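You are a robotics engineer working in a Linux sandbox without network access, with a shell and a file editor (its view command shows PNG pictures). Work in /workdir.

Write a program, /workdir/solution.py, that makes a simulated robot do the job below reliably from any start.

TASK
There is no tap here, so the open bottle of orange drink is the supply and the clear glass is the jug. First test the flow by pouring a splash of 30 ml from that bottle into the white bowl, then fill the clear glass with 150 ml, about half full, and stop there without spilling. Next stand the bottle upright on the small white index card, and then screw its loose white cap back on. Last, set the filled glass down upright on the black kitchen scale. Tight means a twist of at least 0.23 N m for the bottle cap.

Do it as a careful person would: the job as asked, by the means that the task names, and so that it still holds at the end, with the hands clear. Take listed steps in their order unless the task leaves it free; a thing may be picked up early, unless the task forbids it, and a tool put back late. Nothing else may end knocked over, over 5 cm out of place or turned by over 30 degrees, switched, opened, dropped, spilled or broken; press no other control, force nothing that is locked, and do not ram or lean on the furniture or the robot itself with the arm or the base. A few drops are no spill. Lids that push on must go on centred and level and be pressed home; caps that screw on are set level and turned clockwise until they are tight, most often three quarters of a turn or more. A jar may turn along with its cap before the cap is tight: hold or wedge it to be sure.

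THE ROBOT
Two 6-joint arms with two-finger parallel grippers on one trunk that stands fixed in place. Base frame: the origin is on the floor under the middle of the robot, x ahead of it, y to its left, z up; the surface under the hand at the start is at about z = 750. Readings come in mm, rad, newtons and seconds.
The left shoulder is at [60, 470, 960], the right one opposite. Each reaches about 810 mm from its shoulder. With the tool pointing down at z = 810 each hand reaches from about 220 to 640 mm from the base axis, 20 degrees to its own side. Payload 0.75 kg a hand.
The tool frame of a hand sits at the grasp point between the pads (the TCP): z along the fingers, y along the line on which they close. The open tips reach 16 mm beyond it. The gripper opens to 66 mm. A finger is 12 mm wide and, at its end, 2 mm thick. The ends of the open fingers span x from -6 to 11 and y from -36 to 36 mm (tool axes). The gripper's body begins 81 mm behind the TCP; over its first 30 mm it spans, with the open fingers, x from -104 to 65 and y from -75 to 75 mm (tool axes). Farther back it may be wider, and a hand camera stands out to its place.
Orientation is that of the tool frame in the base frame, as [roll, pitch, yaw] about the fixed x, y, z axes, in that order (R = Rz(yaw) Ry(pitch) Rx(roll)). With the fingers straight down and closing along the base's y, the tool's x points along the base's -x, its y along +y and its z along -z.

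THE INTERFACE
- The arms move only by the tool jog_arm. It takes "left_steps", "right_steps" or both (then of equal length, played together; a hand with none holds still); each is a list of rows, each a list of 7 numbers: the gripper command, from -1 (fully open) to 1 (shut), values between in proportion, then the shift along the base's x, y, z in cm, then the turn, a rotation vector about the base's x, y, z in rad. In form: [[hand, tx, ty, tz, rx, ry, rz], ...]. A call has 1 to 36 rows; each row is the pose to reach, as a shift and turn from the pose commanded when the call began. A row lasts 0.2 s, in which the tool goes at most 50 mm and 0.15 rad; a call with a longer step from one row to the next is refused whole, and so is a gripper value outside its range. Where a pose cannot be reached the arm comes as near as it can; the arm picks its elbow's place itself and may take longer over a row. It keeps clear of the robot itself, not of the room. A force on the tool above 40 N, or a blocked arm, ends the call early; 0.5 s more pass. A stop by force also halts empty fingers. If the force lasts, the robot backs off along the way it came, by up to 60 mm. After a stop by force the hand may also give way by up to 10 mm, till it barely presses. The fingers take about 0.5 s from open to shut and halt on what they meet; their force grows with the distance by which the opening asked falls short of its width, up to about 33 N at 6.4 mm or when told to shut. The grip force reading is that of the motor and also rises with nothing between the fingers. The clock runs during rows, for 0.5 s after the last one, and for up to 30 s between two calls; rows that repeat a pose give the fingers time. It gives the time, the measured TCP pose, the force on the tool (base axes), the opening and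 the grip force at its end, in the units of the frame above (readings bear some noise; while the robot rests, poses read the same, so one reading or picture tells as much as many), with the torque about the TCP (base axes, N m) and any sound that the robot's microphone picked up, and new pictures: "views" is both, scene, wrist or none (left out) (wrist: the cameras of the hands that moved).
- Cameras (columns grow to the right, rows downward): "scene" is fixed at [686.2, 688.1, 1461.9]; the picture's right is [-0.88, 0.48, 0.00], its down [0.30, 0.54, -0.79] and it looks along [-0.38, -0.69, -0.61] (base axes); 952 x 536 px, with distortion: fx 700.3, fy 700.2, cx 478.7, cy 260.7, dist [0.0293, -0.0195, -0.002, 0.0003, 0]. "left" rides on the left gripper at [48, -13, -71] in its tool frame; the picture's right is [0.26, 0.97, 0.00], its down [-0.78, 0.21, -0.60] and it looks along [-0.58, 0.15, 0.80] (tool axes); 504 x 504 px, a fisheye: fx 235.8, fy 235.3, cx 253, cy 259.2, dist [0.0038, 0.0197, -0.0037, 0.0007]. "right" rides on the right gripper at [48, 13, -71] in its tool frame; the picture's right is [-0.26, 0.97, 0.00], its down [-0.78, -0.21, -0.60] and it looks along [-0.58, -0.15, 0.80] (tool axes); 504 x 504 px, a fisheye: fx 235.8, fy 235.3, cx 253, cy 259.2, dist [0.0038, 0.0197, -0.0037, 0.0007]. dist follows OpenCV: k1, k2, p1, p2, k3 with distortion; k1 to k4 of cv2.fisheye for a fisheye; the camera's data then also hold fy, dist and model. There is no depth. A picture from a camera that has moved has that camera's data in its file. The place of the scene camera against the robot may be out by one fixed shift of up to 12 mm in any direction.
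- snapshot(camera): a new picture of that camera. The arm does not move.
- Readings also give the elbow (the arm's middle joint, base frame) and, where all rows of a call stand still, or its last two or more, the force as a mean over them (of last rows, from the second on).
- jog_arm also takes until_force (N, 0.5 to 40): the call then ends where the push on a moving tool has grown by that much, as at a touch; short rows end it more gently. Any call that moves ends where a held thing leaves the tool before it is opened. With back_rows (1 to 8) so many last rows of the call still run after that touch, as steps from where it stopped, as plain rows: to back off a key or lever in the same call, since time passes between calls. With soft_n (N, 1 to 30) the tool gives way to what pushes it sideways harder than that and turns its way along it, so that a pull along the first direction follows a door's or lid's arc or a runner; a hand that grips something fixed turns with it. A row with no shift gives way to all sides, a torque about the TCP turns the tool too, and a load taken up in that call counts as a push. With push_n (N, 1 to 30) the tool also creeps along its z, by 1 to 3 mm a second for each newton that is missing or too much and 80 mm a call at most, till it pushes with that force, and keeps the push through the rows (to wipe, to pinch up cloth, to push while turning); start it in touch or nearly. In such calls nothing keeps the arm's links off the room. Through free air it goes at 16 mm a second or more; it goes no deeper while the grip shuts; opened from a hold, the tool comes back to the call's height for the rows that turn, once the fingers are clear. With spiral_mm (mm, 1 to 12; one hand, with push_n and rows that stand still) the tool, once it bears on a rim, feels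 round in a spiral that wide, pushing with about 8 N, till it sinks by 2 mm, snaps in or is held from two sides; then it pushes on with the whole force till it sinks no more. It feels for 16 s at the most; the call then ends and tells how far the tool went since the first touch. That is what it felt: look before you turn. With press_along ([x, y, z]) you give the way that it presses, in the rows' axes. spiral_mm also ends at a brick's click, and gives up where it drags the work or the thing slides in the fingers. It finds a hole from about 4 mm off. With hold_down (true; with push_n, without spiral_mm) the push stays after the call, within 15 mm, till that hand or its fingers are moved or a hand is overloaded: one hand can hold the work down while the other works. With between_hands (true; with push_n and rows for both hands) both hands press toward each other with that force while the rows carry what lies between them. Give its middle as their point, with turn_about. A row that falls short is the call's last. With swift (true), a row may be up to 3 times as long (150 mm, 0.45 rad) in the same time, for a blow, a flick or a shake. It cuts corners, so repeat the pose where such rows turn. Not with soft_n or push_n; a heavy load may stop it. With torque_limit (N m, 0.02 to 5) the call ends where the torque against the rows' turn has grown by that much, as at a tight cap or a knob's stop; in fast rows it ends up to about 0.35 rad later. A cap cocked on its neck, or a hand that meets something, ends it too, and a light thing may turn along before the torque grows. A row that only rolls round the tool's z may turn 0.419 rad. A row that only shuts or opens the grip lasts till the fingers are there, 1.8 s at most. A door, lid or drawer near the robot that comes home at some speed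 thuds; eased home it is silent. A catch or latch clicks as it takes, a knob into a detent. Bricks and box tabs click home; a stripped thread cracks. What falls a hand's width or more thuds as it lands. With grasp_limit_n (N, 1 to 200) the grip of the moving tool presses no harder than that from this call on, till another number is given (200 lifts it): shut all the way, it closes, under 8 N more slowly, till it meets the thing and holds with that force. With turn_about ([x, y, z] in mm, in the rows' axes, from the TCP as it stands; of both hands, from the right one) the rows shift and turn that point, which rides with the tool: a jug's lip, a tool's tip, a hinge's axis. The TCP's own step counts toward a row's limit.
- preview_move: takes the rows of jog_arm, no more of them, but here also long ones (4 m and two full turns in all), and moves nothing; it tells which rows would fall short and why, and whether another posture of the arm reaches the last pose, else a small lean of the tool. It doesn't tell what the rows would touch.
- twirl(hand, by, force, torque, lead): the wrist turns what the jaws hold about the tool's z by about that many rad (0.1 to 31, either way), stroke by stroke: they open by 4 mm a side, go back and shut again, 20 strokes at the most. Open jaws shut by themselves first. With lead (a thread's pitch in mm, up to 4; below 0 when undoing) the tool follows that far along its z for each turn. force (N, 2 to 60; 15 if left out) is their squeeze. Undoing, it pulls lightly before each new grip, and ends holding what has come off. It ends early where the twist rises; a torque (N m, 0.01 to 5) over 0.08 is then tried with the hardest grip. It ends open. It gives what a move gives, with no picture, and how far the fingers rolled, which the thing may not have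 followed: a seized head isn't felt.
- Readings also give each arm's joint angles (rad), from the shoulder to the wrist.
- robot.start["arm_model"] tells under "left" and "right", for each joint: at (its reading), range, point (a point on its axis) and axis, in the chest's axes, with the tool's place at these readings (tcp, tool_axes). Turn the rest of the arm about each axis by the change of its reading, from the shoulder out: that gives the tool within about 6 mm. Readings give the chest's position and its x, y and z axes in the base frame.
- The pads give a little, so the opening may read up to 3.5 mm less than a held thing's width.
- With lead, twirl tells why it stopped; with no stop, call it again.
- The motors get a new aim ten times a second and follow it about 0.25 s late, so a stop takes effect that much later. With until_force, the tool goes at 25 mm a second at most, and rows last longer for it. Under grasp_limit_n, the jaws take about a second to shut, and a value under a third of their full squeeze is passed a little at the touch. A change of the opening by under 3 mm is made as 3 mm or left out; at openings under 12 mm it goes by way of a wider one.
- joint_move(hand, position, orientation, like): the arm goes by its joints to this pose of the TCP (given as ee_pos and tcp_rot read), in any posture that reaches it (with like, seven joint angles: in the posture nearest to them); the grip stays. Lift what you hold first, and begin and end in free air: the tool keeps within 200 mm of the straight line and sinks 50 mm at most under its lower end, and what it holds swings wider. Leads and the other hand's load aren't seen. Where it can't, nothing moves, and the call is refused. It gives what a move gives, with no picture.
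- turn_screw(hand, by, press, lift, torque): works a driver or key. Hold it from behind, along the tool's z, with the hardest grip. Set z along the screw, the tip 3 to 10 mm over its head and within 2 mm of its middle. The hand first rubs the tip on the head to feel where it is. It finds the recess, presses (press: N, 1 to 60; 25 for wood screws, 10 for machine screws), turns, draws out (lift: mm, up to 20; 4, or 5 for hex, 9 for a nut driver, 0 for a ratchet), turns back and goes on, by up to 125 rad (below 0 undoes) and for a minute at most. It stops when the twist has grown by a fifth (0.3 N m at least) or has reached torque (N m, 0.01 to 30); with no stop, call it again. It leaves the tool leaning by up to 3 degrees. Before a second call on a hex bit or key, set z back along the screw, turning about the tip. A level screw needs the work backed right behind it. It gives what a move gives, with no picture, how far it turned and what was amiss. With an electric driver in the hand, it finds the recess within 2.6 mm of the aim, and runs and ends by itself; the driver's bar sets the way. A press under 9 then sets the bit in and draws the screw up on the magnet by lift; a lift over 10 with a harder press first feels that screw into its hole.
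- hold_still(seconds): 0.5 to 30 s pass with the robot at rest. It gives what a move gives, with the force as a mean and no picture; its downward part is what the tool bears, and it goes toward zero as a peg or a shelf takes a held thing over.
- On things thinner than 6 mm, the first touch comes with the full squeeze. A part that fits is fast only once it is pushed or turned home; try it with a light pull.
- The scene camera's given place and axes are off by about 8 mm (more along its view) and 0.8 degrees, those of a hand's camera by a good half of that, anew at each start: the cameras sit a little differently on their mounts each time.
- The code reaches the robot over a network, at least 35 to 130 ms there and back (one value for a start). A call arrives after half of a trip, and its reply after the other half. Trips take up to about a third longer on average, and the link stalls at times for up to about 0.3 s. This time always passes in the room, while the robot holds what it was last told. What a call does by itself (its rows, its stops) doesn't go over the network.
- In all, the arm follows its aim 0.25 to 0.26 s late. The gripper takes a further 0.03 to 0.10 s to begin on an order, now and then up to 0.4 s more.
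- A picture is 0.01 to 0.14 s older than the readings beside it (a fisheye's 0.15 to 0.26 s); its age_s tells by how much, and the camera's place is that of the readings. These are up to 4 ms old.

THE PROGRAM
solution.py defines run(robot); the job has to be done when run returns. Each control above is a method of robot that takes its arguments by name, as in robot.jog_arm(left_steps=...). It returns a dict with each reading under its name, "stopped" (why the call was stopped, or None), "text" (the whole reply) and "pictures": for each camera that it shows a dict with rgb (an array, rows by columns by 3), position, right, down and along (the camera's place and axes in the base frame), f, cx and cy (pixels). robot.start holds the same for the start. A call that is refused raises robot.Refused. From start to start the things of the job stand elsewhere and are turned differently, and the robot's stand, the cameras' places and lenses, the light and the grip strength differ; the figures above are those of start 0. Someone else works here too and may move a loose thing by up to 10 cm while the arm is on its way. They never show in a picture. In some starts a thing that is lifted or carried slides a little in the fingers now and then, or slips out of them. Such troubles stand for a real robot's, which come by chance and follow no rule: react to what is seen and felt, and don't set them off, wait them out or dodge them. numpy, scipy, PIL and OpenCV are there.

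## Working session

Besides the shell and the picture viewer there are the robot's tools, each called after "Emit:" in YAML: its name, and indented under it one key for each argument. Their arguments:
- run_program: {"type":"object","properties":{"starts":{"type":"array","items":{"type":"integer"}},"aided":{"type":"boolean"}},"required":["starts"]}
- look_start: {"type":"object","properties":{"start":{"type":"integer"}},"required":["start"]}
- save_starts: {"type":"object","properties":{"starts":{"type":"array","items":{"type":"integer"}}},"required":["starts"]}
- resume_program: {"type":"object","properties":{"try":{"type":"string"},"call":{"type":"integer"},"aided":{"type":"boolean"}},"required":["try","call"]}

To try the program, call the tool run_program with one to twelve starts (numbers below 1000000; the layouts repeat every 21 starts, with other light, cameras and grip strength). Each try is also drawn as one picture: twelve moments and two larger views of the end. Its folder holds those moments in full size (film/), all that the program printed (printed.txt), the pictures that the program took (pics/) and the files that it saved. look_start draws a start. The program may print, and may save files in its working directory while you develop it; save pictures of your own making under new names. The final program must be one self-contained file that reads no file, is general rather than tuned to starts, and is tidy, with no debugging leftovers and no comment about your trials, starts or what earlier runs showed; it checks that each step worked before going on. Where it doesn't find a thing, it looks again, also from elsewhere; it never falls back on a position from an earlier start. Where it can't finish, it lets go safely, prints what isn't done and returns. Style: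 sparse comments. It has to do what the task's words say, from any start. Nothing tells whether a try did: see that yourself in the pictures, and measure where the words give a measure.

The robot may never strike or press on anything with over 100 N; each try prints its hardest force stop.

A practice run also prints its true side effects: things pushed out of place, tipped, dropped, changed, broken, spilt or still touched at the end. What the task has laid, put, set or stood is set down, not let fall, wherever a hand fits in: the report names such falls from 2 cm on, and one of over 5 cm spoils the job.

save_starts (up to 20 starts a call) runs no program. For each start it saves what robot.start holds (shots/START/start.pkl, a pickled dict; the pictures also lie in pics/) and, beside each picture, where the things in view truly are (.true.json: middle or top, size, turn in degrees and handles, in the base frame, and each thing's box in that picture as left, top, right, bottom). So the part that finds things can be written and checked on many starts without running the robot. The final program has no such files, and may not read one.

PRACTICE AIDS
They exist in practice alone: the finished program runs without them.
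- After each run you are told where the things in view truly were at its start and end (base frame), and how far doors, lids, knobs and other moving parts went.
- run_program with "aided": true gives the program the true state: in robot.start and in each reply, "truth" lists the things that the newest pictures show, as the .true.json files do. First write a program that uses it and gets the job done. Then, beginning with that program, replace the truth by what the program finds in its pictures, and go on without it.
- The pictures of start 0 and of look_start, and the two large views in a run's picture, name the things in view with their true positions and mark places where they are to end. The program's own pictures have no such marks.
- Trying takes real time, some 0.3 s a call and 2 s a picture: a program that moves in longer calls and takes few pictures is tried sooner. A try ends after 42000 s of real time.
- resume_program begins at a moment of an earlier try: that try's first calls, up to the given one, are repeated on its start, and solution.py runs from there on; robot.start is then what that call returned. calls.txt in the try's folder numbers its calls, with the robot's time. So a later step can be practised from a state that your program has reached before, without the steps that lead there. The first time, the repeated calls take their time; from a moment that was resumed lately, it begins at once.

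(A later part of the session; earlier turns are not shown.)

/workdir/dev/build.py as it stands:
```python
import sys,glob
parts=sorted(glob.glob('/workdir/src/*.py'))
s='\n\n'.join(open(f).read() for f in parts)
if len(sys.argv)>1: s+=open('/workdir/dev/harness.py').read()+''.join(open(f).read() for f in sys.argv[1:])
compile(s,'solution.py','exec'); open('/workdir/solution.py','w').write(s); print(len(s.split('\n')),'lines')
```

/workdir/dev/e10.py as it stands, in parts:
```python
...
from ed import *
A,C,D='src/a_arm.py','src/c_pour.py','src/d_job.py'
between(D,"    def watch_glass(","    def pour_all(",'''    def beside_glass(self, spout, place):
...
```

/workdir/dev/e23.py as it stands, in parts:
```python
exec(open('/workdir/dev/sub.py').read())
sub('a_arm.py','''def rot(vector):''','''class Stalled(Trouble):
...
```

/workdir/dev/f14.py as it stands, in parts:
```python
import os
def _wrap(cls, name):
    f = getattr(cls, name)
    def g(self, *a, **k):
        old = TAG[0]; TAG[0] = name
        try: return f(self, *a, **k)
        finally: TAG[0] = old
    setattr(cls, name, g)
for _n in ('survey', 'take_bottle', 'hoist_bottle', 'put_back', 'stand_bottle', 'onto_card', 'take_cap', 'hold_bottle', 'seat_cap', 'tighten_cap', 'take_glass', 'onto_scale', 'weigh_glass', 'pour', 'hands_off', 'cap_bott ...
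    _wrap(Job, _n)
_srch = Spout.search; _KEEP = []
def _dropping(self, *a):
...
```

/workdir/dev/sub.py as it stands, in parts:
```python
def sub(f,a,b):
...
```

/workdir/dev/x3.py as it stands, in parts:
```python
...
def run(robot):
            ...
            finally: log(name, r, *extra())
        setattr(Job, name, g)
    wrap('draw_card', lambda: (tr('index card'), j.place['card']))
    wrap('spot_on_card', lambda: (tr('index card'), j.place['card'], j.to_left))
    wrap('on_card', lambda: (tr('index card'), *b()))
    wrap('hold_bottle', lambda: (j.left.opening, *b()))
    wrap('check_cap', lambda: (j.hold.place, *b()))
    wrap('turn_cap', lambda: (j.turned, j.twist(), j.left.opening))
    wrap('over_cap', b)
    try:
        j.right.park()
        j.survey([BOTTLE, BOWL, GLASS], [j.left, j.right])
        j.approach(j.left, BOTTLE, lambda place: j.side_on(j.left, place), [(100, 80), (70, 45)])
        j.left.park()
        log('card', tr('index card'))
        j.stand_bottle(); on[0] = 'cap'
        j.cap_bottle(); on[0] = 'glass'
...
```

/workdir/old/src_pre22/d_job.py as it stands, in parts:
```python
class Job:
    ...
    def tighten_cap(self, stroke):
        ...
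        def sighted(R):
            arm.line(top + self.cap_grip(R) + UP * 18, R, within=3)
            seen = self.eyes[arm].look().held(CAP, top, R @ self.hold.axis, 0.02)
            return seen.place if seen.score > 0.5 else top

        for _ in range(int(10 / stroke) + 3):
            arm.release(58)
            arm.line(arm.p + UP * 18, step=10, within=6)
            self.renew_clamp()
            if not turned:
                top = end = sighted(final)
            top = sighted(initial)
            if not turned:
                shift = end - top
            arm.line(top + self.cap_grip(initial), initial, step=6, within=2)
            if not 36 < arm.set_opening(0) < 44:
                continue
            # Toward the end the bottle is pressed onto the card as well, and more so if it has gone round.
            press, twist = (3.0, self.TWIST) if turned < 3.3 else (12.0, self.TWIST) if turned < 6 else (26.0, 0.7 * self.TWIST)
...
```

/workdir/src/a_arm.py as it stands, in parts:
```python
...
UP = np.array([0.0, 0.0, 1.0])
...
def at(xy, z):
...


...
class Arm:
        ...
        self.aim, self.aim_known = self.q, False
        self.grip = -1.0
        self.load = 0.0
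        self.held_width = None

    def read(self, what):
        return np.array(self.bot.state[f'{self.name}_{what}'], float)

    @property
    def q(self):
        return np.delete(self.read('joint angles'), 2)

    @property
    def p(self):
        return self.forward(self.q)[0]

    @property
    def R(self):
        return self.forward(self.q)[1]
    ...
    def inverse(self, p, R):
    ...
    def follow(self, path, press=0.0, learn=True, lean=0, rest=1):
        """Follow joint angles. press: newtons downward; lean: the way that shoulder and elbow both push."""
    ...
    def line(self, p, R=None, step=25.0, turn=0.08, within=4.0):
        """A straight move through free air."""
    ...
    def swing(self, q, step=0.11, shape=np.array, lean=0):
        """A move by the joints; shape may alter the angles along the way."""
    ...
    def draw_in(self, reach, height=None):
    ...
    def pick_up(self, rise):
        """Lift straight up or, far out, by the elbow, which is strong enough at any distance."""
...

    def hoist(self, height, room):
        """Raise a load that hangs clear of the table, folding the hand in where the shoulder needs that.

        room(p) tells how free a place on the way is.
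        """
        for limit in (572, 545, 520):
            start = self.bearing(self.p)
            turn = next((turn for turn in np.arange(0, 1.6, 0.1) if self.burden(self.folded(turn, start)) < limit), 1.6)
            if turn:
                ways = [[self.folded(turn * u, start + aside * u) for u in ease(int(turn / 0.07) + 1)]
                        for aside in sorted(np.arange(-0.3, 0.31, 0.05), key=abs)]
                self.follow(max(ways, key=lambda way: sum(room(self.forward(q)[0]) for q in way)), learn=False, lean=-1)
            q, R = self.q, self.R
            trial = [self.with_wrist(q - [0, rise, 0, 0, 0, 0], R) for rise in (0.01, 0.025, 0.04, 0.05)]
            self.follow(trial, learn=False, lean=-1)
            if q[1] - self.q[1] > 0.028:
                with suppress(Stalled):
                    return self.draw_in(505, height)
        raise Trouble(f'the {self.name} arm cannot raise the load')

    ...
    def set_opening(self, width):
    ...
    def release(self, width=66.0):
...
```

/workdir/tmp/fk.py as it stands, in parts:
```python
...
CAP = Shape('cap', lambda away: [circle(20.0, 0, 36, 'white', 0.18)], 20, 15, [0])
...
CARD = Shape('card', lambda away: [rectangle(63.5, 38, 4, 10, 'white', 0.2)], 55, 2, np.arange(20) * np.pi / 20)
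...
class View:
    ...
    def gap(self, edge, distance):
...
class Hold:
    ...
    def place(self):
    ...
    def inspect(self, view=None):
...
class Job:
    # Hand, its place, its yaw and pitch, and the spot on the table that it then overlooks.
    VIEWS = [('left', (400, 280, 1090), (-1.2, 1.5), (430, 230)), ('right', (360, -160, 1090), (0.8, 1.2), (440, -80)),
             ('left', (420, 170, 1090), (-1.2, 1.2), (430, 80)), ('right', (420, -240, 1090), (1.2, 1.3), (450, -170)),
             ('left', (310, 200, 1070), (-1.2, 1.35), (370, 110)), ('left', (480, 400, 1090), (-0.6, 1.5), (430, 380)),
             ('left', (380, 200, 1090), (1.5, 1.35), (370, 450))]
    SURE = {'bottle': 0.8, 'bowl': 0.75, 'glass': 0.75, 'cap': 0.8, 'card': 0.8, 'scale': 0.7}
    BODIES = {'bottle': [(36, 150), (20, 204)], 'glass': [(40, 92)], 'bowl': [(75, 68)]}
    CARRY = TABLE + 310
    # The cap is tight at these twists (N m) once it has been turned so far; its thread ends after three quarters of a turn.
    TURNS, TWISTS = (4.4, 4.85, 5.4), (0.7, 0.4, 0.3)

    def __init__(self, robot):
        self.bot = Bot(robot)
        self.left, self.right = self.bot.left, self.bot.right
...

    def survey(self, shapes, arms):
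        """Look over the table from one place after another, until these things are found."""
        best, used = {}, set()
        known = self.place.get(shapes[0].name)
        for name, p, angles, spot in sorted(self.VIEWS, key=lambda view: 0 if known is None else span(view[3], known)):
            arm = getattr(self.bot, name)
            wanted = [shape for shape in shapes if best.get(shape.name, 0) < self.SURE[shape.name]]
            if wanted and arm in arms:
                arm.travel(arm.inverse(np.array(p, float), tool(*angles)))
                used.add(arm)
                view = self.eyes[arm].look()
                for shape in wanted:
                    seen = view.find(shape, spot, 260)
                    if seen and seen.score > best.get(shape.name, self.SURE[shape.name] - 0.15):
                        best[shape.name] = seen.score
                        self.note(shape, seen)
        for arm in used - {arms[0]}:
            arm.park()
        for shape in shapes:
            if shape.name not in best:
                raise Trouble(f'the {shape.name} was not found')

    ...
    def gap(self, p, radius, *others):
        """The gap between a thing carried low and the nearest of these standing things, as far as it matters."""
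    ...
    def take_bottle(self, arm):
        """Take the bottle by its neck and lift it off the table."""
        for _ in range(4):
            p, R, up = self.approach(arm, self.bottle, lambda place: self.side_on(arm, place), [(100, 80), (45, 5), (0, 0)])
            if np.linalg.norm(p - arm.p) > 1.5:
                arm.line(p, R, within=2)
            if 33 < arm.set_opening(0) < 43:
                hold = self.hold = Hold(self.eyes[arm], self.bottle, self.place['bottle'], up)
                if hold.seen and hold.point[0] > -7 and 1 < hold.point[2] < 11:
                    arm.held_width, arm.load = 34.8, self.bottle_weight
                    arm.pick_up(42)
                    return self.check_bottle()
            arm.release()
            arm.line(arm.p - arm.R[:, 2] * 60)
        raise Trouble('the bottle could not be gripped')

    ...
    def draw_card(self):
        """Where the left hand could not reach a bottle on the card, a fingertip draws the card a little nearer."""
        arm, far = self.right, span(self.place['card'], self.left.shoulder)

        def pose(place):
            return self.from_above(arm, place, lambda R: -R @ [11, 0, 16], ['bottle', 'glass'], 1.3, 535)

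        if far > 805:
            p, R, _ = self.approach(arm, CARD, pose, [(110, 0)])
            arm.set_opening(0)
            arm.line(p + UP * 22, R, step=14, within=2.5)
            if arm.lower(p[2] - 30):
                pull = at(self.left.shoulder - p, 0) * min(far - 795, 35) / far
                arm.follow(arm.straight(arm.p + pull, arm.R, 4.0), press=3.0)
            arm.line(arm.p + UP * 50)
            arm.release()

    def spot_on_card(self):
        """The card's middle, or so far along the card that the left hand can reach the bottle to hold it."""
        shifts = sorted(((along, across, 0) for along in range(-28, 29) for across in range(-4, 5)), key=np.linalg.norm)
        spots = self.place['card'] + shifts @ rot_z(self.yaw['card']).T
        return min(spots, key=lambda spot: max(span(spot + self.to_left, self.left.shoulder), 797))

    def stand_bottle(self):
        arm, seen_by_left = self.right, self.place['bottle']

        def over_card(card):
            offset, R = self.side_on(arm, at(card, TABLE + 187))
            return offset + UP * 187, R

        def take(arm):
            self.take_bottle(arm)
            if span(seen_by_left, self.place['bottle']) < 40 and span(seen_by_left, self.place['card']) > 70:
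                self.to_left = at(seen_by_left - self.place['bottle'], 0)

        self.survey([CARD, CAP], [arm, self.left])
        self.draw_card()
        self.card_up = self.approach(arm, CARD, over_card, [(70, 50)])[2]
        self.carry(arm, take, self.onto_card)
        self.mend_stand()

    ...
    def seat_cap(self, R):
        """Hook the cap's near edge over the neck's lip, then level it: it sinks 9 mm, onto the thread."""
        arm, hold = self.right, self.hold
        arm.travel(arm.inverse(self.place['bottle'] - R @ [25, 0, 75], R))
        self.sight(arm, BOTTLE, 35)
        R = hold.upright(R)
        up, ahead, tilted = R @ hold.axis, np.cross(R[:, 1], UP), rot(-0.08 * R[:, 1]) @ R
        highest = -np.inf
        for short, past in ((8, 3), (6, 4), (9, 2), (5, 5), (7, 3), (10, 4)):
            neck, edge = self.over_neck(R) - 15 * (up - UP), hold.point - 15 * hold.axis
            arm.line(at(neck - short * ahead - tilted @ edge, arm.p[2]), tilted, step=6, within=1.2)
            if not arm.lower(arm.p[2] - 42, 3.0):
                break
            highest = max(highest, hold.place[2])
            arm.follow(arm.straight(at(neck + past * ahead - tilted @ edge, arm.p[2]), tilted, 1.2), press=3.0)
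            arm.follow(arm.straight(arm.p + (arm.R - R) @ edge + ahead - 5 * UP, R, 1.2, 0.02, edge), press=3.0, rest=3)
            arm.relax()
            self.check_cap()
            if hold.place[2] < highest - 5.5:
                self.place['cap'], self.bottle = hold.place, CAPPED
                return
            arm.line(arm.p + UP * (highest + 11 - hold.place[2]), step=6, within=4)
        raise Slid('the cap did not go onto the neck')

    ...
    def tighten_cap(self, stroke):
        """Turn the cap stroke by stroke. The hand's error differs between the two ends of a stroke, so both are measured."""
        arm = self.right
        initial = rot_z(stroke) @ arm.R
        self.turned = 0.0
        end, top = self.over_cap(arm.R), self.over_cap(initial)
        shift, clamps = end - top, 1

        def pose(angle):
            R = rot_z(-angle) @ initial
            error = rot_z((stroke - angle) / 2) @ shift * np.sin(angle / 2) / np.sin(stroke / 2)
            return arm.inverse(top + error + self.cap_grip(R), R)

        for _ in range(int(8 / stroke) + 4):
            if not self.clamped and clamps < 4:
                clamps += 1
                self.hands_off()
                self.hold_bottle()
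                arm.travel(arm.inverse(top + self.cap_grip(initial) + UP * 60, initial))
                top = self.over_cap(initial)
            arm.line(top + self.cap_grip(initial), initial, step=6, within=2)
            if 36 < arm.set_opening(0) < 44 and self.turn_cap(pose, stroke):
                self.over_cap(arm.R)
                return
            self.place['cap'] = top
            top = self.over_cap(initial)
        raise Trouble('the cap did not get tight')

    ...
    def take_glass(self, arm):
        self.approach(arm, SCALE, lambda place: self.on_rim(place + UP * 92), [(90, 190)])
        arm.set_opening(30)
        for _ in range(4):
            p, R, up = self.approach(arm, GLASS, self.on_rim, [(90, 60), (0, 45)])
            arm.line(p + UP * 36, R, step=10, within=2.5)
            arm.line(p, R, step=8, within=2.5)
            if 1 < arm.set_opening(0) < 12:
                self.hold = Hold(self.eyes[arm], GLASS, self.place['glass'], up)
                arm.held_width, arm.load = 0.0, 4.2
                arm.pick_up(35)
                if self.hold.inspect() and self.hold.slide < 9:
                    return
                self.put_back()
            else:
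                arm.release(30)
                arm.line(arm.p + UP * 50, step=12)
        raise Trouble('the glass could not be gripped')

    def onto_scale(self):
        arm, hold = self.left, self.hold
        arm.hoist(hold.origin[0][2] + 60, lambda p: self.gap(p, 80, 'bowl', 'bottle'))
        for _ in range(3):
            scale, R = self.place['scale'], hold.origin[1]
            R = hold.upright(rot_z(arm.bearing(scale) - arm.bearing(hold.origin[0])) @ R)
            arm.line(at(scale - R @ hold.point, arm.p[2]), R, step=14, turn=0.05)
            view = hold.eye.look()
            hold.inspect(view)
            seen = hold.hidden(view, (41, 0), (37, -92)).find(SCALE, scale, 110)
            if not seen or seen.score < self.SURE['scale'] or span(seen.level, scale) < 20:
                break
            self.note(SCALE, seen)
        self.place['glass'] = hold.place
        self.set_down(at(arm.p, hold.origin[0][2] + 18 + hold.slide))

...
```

```bash
cd /workdir; cat dev/sub.py; cat > dev/e24.py <<'E'
exec(open('/workdir/dev/sub.py').read())
J,A='src/d_job.py','src/a_arm.py'
sub(J,"'card': 0.8, 'scale'","'card': 0.92, 'scale'")
sub(J,'''    def survey(self, shapes, arms):
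        """Look over the table from one place after another, until these things are found."""
        best, used = {}, set()
        known = self.place.get(shapes[0].name)
''','''    def survey(self, shapes, arms, near=None):
        """Look over the table from one place after another, until these things are found."""
        best, used = {}, set()
        known = self.place.get(shapes[0].name, near)
''')
sub(J,"self.survey([CARD, CAP], [arm, self.left])","self.survey([CARD, CAP], [arm, self.left], arm.shoulder)")
sub(J,"if far > 805:","if far > 800:")
sub(J,"min(far - 795, 35) / far","min(far - 780, 40) / far")
sub(J,"for along in range(-28, 29)","for along in range(-24, 25)")
sub(J,"self.left.shoulder), 797))","self.left.shoulder), 792))")
sub(J,'''        arm.set_opening(0)
        if not self.clamped:
            arm.release()
        ring = self.place['bottle']
''','''        self.clamp()
        ring = self.place['bottle']
''')
sub(J,'''    @property
    def clamped(self):
''','''    def clamp(self):
        """The sloping shoulder squeezes the fingertips upward, so the arm presses down as far as its range allows."""
        arm = self.left
        arm.set_opening(0)
        if self.clamped:
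            arm.follow([arm.q], press=float(np.clip(170 * (arm.HIGH[1] - arm.q[1]), 0.1, 6)))
        else:
            arm.release()

    def renew_clamp(self):
        """Fingertips that have crept up toward the neck take the bottle lower again."""
        arm = self.left
        if arm.grip > 0 and 33 < arm.opening < 47:
            lower = np.minimum(arm.inverse(arm.p - UP * (57 - arm.opening), arm.R), arm.HIGH)
            arm.follow([arm.q], learn=False, lean=1)
            arm.release()
            arm.swing(lower, 0.008, lean=1)
            self.clamp()

    @property
    def clamped(self):
''')
sub(J,'''        highest = -np.inf
        for short, past in ((8, 3), (6, 4), (9, 2), (5, 5), (7, 3), (10, 4)):
''','''        landings = []
        for short, past in ((8, 3), (6, 4), (9, 2), (5, 5), (7, 3), (10, 4)):
            self.renew_clamp()
''')
sub(J,"            highest = max(highest, hold.place[2])\n","            landings.append(hold.place[2])\n            lip = sorted(landings)[len(landings) // 2]\n")
sub(J,"hold.place[2] < highest - 5.5","hold.place[2] < lip - 5.5")
sub(J,"UP * (highest + 11 - hold.place[2])","UP * (max(landings) + 11 - hold.place[2])")
sub(J,'''            if not self.clamped and clamps < 4:
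''','''            self.renew_clamp()
            if not self.clamped and clamps < 4:
''')
sub(J,'''                arm.pick_up(35)
                if self.hold.inspect()''','''                arm.pick_up(20)
                arm.hoist(self.hold.origin[0][2] + 38, lambda p: self.gap(p, 80, 'bowl', 'bottle'), arm.EASY_REACH)
                if self.hold.inspect()''')
sub(J,'''    def onto_scale(self):
        arm, hold = self.left, self.hold
        arm.hoist(hold.origin[0][2] + 60, lambda p: self.gap(p, 80, 'bowl', 'bottle'))
''','''    def onto_scale(self):
        """The glass goes just high enough to clear the scale, as the drink would splash out in a longer fall."""
        arm, hold = self.left, self.hold
        height = hold.origin[0][2] + 38 + 2 * max(hold.slide, 0)
        if arm.p[2] < height - 4:
            arm.line(at(arm.p, height), step=8)
''')
sub(J,"arm.line(at(scale - R @ hold.point, arm.p[2]), R, step=14, turn=0.05)","arm.line(at(scale - R @ hold.point, height), R, step=14, turn=0.05)")
sub(A,"    def hoist(self, height, room):","    def hoist(self, height, room, reach=505.0):")
sub(A,"return self.draw_in(505, height)","return self.draw_in(reach, height)")
E
python3 dev/e24.py && python3 dev/build.py && python3 dev/build.py dev/f14.py && cp solution.py tmp/fk.py; python3 dev/build.py; cat dev/x3.py >> solution.py; cd tmp; timeout 400 python3 ../dev/fake2.py 12 4 2>&1 | tail -20
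```

```text
def sub(f,a,b):
    p='/workdir/src/'+f; s=open(p).read(); assert s.count(a)==1,(f,a,s.count(a)); open(p,'w').write(s.replace(a,b))
1654 lines
The bowl holds about 27 ml.
The glass holds about 148 ml.
[27, 149] wet s 27 12 531 turn 4.76 pour:7gl
The bowl holds about 27 ml.
The glass holds about 156 ml.
[27, 156] wet s 28 4 533 turn 4.76 pour:4glTraceback (most recent call last):
  File "/workdir/dev/e24.py", line 3, in <module>
    sub(J,"'card': 0.8, 'scale'","'card': 0.92, 'scale'")
    ~~~^^^^^^^^^^^^^^^^^^^^^^^^^^^^^^^^^^^^^^^^^^^^^^^^^^
  File "<string>", line 2, in sub
FileNotFoundError: [Errno 2] No such file or directory: '/workdir/src/src/d_job.py'
```

```bash
cd /workdir; sed -i "s#'src/d_job.py','src/a_arm.py'#'d_job.py','a_arm.py'#" dev/e24.py; python3 dev/e24.py && python3 dev/build.py dev/f14.py && cp solution.py tmp/fk.py && python3 dev/build.py && cat dev/x3.py >> solution.py && cd tmp && timeout 400 python3 ../dev/fake2.py 12 4 2>&1 | tail -20; cd /workdir; diff old/sol41.py solution.py | head -150
```

```text
1731 lines
1678 lines
The bowl holds about 26 ml.
The glass holds about 149 ml.
EXC Trouble('the cap did not get tight') ['screw_on', 'g', 'tighten_cap']
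12 728 turn 5.15 pour:7gl
The bowl holds about 27 ml.
The glass holds about 155 ml.
EXC Trouble('the cap did not get tight') ['screw_on', 'g', 'tighten_cap']
4 742 turn 5.15 pour:4gl
355c355
<     def hoist(self, height, room):
---
>     def hoist(self, height, room, reach=505.0):
372c372
<                     return self.draw_in(505, height)
---
>                     return self.draw_in(reach, height)
990c990
<     SURE = {'bottle': 0.8, 'bowl': 0.75, 'glass': 0.75, 'cap': 0.8, 'card': 0.8, 'scale': 0.7}
---
>     SURE = {'bottle': 0.8, 'bowl': 0.75, 'glass': 0.75, 'cap': 0.8, 'card': 0.92, 'scale': 0.7}
1012c1012
<     def survey(self, shapes, arms):
---
>     def survey(self, shapes, arms, near=None):
1015c1015
<         known = self.place.get(shapes[0].name)
---
>         known = self.place.get(shapes[0].name, near)
1281c1281
<         if far > 805:
---
>         if far > 800:
1286c1286
<                 pull = at(self.left.shoulder - p, 0) * min(far - 795, 35) / far
---
>                 pull = at(self.left.shoulder - p, 0) * min(far - 780, 40) / far
1293c1293
<         shifts = sorted(((along, across, 0) for along in range(-28, 29) for across in range(-4, 5)), key=np.linalg.norm)
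---
>         shifts = sorted(((along, across, 0) for along in range(-24, 25) for across in range(-4, 5)), key=np.linalg.norm)
1295c1295
<         return min(spots, key=lambda spot: max(span(spot + self.to_left, self.left.shoulder), 797))
---
>         return min(spots, key=lambda spot: max(span(spot + self.to_left, self.left.shoulder), 792))
1309c1309
<         self.survey([CARD, CAP], [arm, self.left])
---
>         self.survey([CARD, CAP], [arm, self.left], arm.shoulder)
1401,1403c1401
<         arm.set_opening(0)
<         if not self.clamped:
<             arm.release()
---
>         self.clamp()
1407a1406,1424
>     def clamp(self):
>         """The sloping shoulder squeezes the fingertips upward, so the arm presses down as far as its range allows."""
>         arm = self.left
>         arm.set_opening(0)
>         if self.clamped:
>             arm.follow([arm.q], press=float(np.clip(170 * (arm.HIGH[1] - arm.q[1]), 0.1, 6)))
>         else:
>             arm.release()
> 
>     def renew_clamp(self):
>         """Fingertips that have crept up toward the neck take the bottle lower again."""
>         arm = self.left
>         if arm.grip > 0 and 33 < arm.opening < 47:
>             lower = np.minimum(arm.inverse(arm.p - UP * (57 - arm.opening), arm.R), arm.HIGH)
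>             arm.follow([arm.q], learn=False, lean=1)
>             arm.release()
>             arm.swing(lower, 0.008, lean=1)
>             self.clamp()
> 
1471c1488
<         highest = -np.inf
---
>         landings = []
1472a1490
>             self.renew_clamp()
1477c1495,1496
<             highest = max(highest, hold.place[2])
---
>             landings.append(hold.place[2])
>             lip = sorted(landings)[len(landings) // 2]
1482c1501
<             if hold.place[2] < highest - 5.5:
---
>             if hold.place[2] < lip - 5.5:
1485c1504
<             arm.line(arm.p + UP * (highest + 11 - hold.place[2]), step=6, within=4)
---
>             arm.line(arm.p + UP * (max(landings) + 11 - hold.place[2]), step=6, within=4)
1541a1561
>             self.renew_clamp()
1592c1612,1613
<                 arm.pick_up(35)
---
>                 arm.pick_up(20)
>                 arm.hoist(self.hold.origin[0][2] + 38, lambda p: self.gap(p, 80, 'bowl', 'bottle'), arm.EASY_REACH)
1601a1623
>         """The glass goes just high enough to clear the scale, as the drink would splash out in a longer fall."""
1603c1625,1627
<         arm.hoist(hold.origin[0][2] + 60, lambda p: self.gap(p, 80, 'bowl', 'bottle'))
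---
>         height = hold.origin[0][2] + 38 + 2 * max(hold.slide, 0)
>         if arm.p[2] < height - 4:
>             arm.line(at(arm.p, height), step=8)
1607c1631
<             arm.line(at(scale - R @ hold.point, arm.p[2]), R, step=14, turn=0.05)
---
>             arm.line(at(scale - R @ hold.point, height), R, step=14, turn=0.05)
1653a1678,1744
> 
> 
> _job = run
> def run(robot):
>     if 'truth' not in robot.start:
>         return _job(robot)
>     import sys
>     out = open('log.txt', 'w')
>     T, last, on = {}, [0, 0], [False]
>     def note(r):
>         for t in r.get('truth') or []:
>             if t['centre'][0] < 720: T[t['name']] = t
>     note(robot.start)
>     j = Job(robot)
>     def log(*a): print(round(j.bot.state['t']), *[np.round(x, 1) if isinstance(x, np.ndarray) else round(x, 2) if isinstance(x, float) else x for x in a], file=out, flush=True)
>     def tr(name):
>         t = T.get(name)
>         return t and ([round(v) for v in t['centre']], round(t['yaw']), round(span(t['centre'], j.left.shoulder)))
>     b = lambda: ('B', tr('sports drink bottle'), 'cap', tr('bottle cap'))
>     def who():
>         f, names = sys._getframe(2), []
>         for _ in range(9):
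>             if f and hasattr(Job, f.f_code.co_name): names.append(f.f_code.co_name)
>             f = f and f.f_back
>         return '<'.join(names[:2])
>     call = Bot.call
>     def logged(self, control, **a):
>         r = call(self, control, **a); note(r)
>         if r.get('stopped'): log('STOP', who(), r['stopped'][:70])
>         L = j.left
>         if on[0] == 'cap' and L.grip > 0 and (abs(L.opening - last[0]) > 0.4 or abs(L.p[2] - last[1]) > 1):
>             last[:] = L.opening, L.p[2]
>             log('  L', who(), L.opening, 'z', float(L.p[2]), 'r', span(L.p, L.shoulder), 'F', L.read('ft_force'), 'g', float(L.read('grip_force')))
>         if on[0] == 'glass' and L.held_width is not None:
>             log('  G', who(), 'rise', float(L.p[2] - j.hold.origin[0][2]), 'burden', float(L.burden(L.q)), 'slide', j.hold.slide, tr('tumbler'))
>         return r
>     Bot.call = logged
>     init = Trouble.__init__
>     def linit(self, *a): log('TROUBLE', type(self).__name__, *a, *b()); init(self, *a)
>     Trouble.__init__ = linit
>     def wrap(name, extra=lambda: ()):
>         f = getattr(Job, name)
>         def g(self, *a):
>             r = None
>             try:
```

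```bash
cd /workdir; cat dev/fake2.py | cut -c1-220; grep -n "width\|grip" dev/fake.py | cut -c1-220
```

```text
# perfect stand-in (kinematics + fake vision) for offline checks; run from tmp/
exec(open('/workdir/tmp/fk.py').read())
import json,glob,sys
def things(n):
    out={}
    for m in (n,(n+21)%42):
      for f in glob.glob(f'/workdir/shots/{m}/pics/*.true.json'):
        for t in json.load(open(f))['things']:
            if t['centre'][0]<720: out.setdefault(t['name'],t)
    return out
HALF=dict(bottle=85,cap=7.5,card=1,bowl=34,glass=46,scale=9)
class Fake:
    Refused=KeyError
    def __init__(s,n):
        s.start=pickle.load(open(f'/workdir/shots/{n}/start.pkl','rb')); T=things(n); b=Bot(s); s.arms=dict(left=b.left,right=b.right)
        s.top={k:np.array(T[v]['centre'],float)+UP*HALF[k] for k,v in NAMES.items()}; s.yaw={k:np.radians(T[v]['yaw']) for k,v in NAMES.items()}; s.ax={k:UP for k in NAMES}
        s.q={h:a.q for h,a in s.arms.items()}; s.cmd={h:a.forward(a.q)[:2] for h,a in s.arms.items()}; s.t=0; s.w=dict(left=66.,right=66.); s.att={}; s.turn=0; s.worst={}; s.start['truth']=s.rep()['truth']; s.said=set()
    def rep(s,stop=None):
        r={'t':s.t,'stopped':stop,'text':'','truth':[dict(name=v,centre=(s.top[k]-s.ax[k]*HALF[k]).tolist(),yaw=np.degrees(s.yaw[k]),tilt=0,foot_top_z=0) for k,v in NAMES.items()]}
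        for h,q in s.q.items(): r.update({f'{h}_joint angles':np.insert(q,2,0),f'{h}_grip_width':s.w[h],f'{h}_ft_force':[0,0,0],f'{h}_wrist_torque':np.array([0,0,.05+.45*(s.turn>4.71)])*(1 if h=='right' else -1)})
        return r
    def say(s,*a):
        if a[:3] not in s.said: s.said.add(a[:3]); print('  !!',*a,[f.name for f in traceback.extract_stack() if f.name not in ('g','say','to','jog_arm','call','_logged','send','_lsend','follow','<module>','go','carry')]
    def to(s,h,p,R):
        a=s.arms[h]; q=a.inverse(p,R)+[0,.025,.006,0,.003,0]; q=q+a.yielding(q,a.load); p,R,_=a.forward(q)
        tip=p+R@[11,0,16]
        if tip[2]<752 and s.w[h]<5:
            q=a.inverse(p+UP*(752-tip[2]),R); p,R,_=a.forward(q)
            if getattr(s,'tip',None) is not None: s.top['card']=s.top['card']+at(tip-s.tip,0)
            s.tip=tip
        else: s.tip=None
        if h in s.att:
            k,pt,ax=s.att[h]; c=p+R@pt; c0=s.top[k]
            floor={'bottle':937+18*(span(c,s.top['scale'])<80),'glass':842+18*(span(c,s.top['scale'])<80),'cap':s.top['bottle'][2]+(23 if span(c,s.top['bottle'])<2.5 or c0[2]<s.top['bottle'][2]+30 else 32) if span(c,s.to
            if c[2]<floor and (R@ax)[2]>.9: q=a.inverse(p+UP*(floor-c[2]),R); p,R,_=a.forward(q)
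            s.top[k],s.ax[k]=p+R@pt,R@ax
            if k=='bottle':
                if (s.top[k]-187*s.ax[k])[0]<222 or span(p+R@[-104,0,-96],a.shoulder)<130: s.say(TAG[0],'stand',round((s.top[k]-187*s.ax[k])[0]),round(span(p+R@[-104,0,-96],a.shoulder)))
                for o,r,z in (('glass',40,842),('bowl',75,818),('scale',120,768)):
                    for d in range(0,190,20):
                        c=s.top[k]-s.ax[k]*d; rr=18 if d<10 else 36; e=s.ax[k][2]
                        if span(c,s.top[o])<r+rr and c[2]-rr*np.sqrt(max(1-e*e,0))-7*e<z+3 and (o!='scale' or TAG[0] not in ('put_back','take_bottle','onto_card','weigh')): s.say(TAG[0],'bottle near',o,c.round())
        if np.abs(q-s.q[h]).max()>.6 or np.any(q<a.LOW-.05) or np.any(q>a.HIGH+.05) or a.reach(p,R)>(596 if h=='left' and p[1]<0 else 570): s.say(TAG[0],h,'range',q.round(2),np.abs(q-s.q[h]).max().round(2),round(a.reach(
        s.q[h]=q; held=s.att.get(h,[0])[0]
        gaps=[(round(a.room(p,R,s.top[k],r,z)),k[:2]) for k,r,z in (('bottle',36,905),('glass',40,842),('bowl',75,818)) if k!=held and not (k=='glass' and 'glass' in TAG[0] or k=='glass' and TAG[0]=='onto_scale' or k=='b
        o=s.arms['left' if h=='right' else 'right']; po,Ro,_=o.forward(s.q[o.name]); gaps.append((round(a.room_to(p,R,po,Ro)),'hands'))
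        s.worst[TAG[0]]=min(s.worst.get(TAG[0],(999,'')),*gaps)
    def grip(s,h,g):
        p,R,_=s.arms[h].forward(s.q[h]); w=33*(1-g)
        for k,width,near in (('cap',40,np.linalg.norm(s.top['cap']-p)<20),('bottle',34.8,np.linalg.norm(s.top['bottle']-p)<14),('cone',52,np.linalg.norm(s.top['bottle']-p)<45 and h=='left'),('glass',2,abs(span(s.top['gla
            if h in s.att: k=s.att[h][0]; width=s.w[h]; near=True
            if near and w<width:
                s.w[h]=width
                if h not in s.att and k!='cone': s.att[h]=k,R.T@(s.top[k]-p),R.T@s.ax[k]
                return
        s.w[h]=w; s.att.pop(h,None)
    def joint_move(s,hand,position,orientation,like): s.cmd[hand]=np.array(position),Rotation.from_euler('xyz',orientation).as_matrix(); s.to(hand,*s.cmd[hand]); return s.rep()
    def jog_arm(s,**a):
        for h in s.q:
            p0,R0=s.cmd[h]
            for r in a.get(h+'_steps',[]):
                s.grip(h,r[0]); last=s.cmd[h][1]; s.cmd[h]=p0+10*np.array(r[1:4]),rot(r[4:])@R0; s.to(h,*s.cmd[h]); s.t+=.2
                if TAG[0]=='tighten_cap' and h in s.att: s.turn-=rotvec(s.cmd[h][1]@last.T)[2]
        s.t+=.5; return s.rep()
    def snapshot(s,camera): return s.rep()
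    def hold_still(s,seconds): s.t+=seconds; return s.rep()
class FV:
    def hide(s,*a): return s
    def whiteness(s,*a): return 200
    def find(s,shape,*a): k='bottle' if shape.name=='neck' else shape.name; return Seen(F.top[k].copy(),F.ax[k].copy(),F.yaw[k],.95,F.top[k].copy())
    refine=polish=held=find
Eye.look=lambda s:FV()
import os
if os.path.exists('/workdir/dev/fakepour.py'): exec(open('/workdir/dev/fakepour.py').read())
for n in map(int,sys.argv[1:]):
    F=Fake(n); TRUTH.clear(); _truth(F.start)
    try: go(F)
    except Exception as x: print('EXC',repr(x)[:90],[f.name for f in traceback.extract_tb(x.__traceback__)][-3:])
    print(n,round(F.t),'turn %.2f'%F.turn,*[f'{k[:8]}:{v[0]}{v[1]}' for k,v in F.worst.items() if v[0]<14])
20:        for h,q in s.q.items(): r.update({f'{h}_joint angles':np.insert(q,2,0),f'{h}_grip_width':s.w[h],f'{h}_ft_force':[0,0,0],f'{h}_wrist_torque':np.array([0,0,.05+.45*(s.turn>4.71)])*(1 if h=='right' else -1)})
48:    def grip(s,h,g):
50:        for k,width,near in (('cap',40,np.linalg.norm(s.top['cap']-p)<20),('bottle',34.8,np.linalg.norm(s.top['bottle']-p)<14),('cone',52,np.linalg.norm(s.top['bottle']-p)<45 and h=='left'),('glass',2,abs(span(s.top['
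51:            if h in s.att: k=s.att[h][0]; width=s.w[h]; near=True
52:            if near and w<width:
53:                s.w[h]=width
62:                s.grip(h,r[0]); last=s.cmd[h][1]; s.cmd[h]=p0+10*np.array(r[1:4]),rot(r[4:])@R0; s.to(h,*s.cmd[h]); s.t+=.2
```

```bash
cd /workdir; cat > dev/e25.py <<'E'
exec(open('/workdir/dev/sub.py').read())
J='d_job.py'
sub(J,"self.survey([CARD, CAP], [arm, self.left], arm.shoulder)","self.survey([CARD, CAP], [arm, self.left], near=self.VIEWS[1][3])")
sub(J,'"""Look over the table from one place after another, until these things are found."""','"""Look over the table from one place after another, the nearest first, until these things are found."""')
E
python3 dev/e25.py && python3 dev/build.py && cp solution.py old/sol44.py && cat dev/x3.py >> solution.py; sed -i "s/    wrap('over_cap', b)/    wrap('renew_clamp', lambda: (j.left.opening,))/" dev/x3.py; python3 dev/build.py && cat dev/x3.py >> solution.py
```

```text
1678 lines
1678 lines
```

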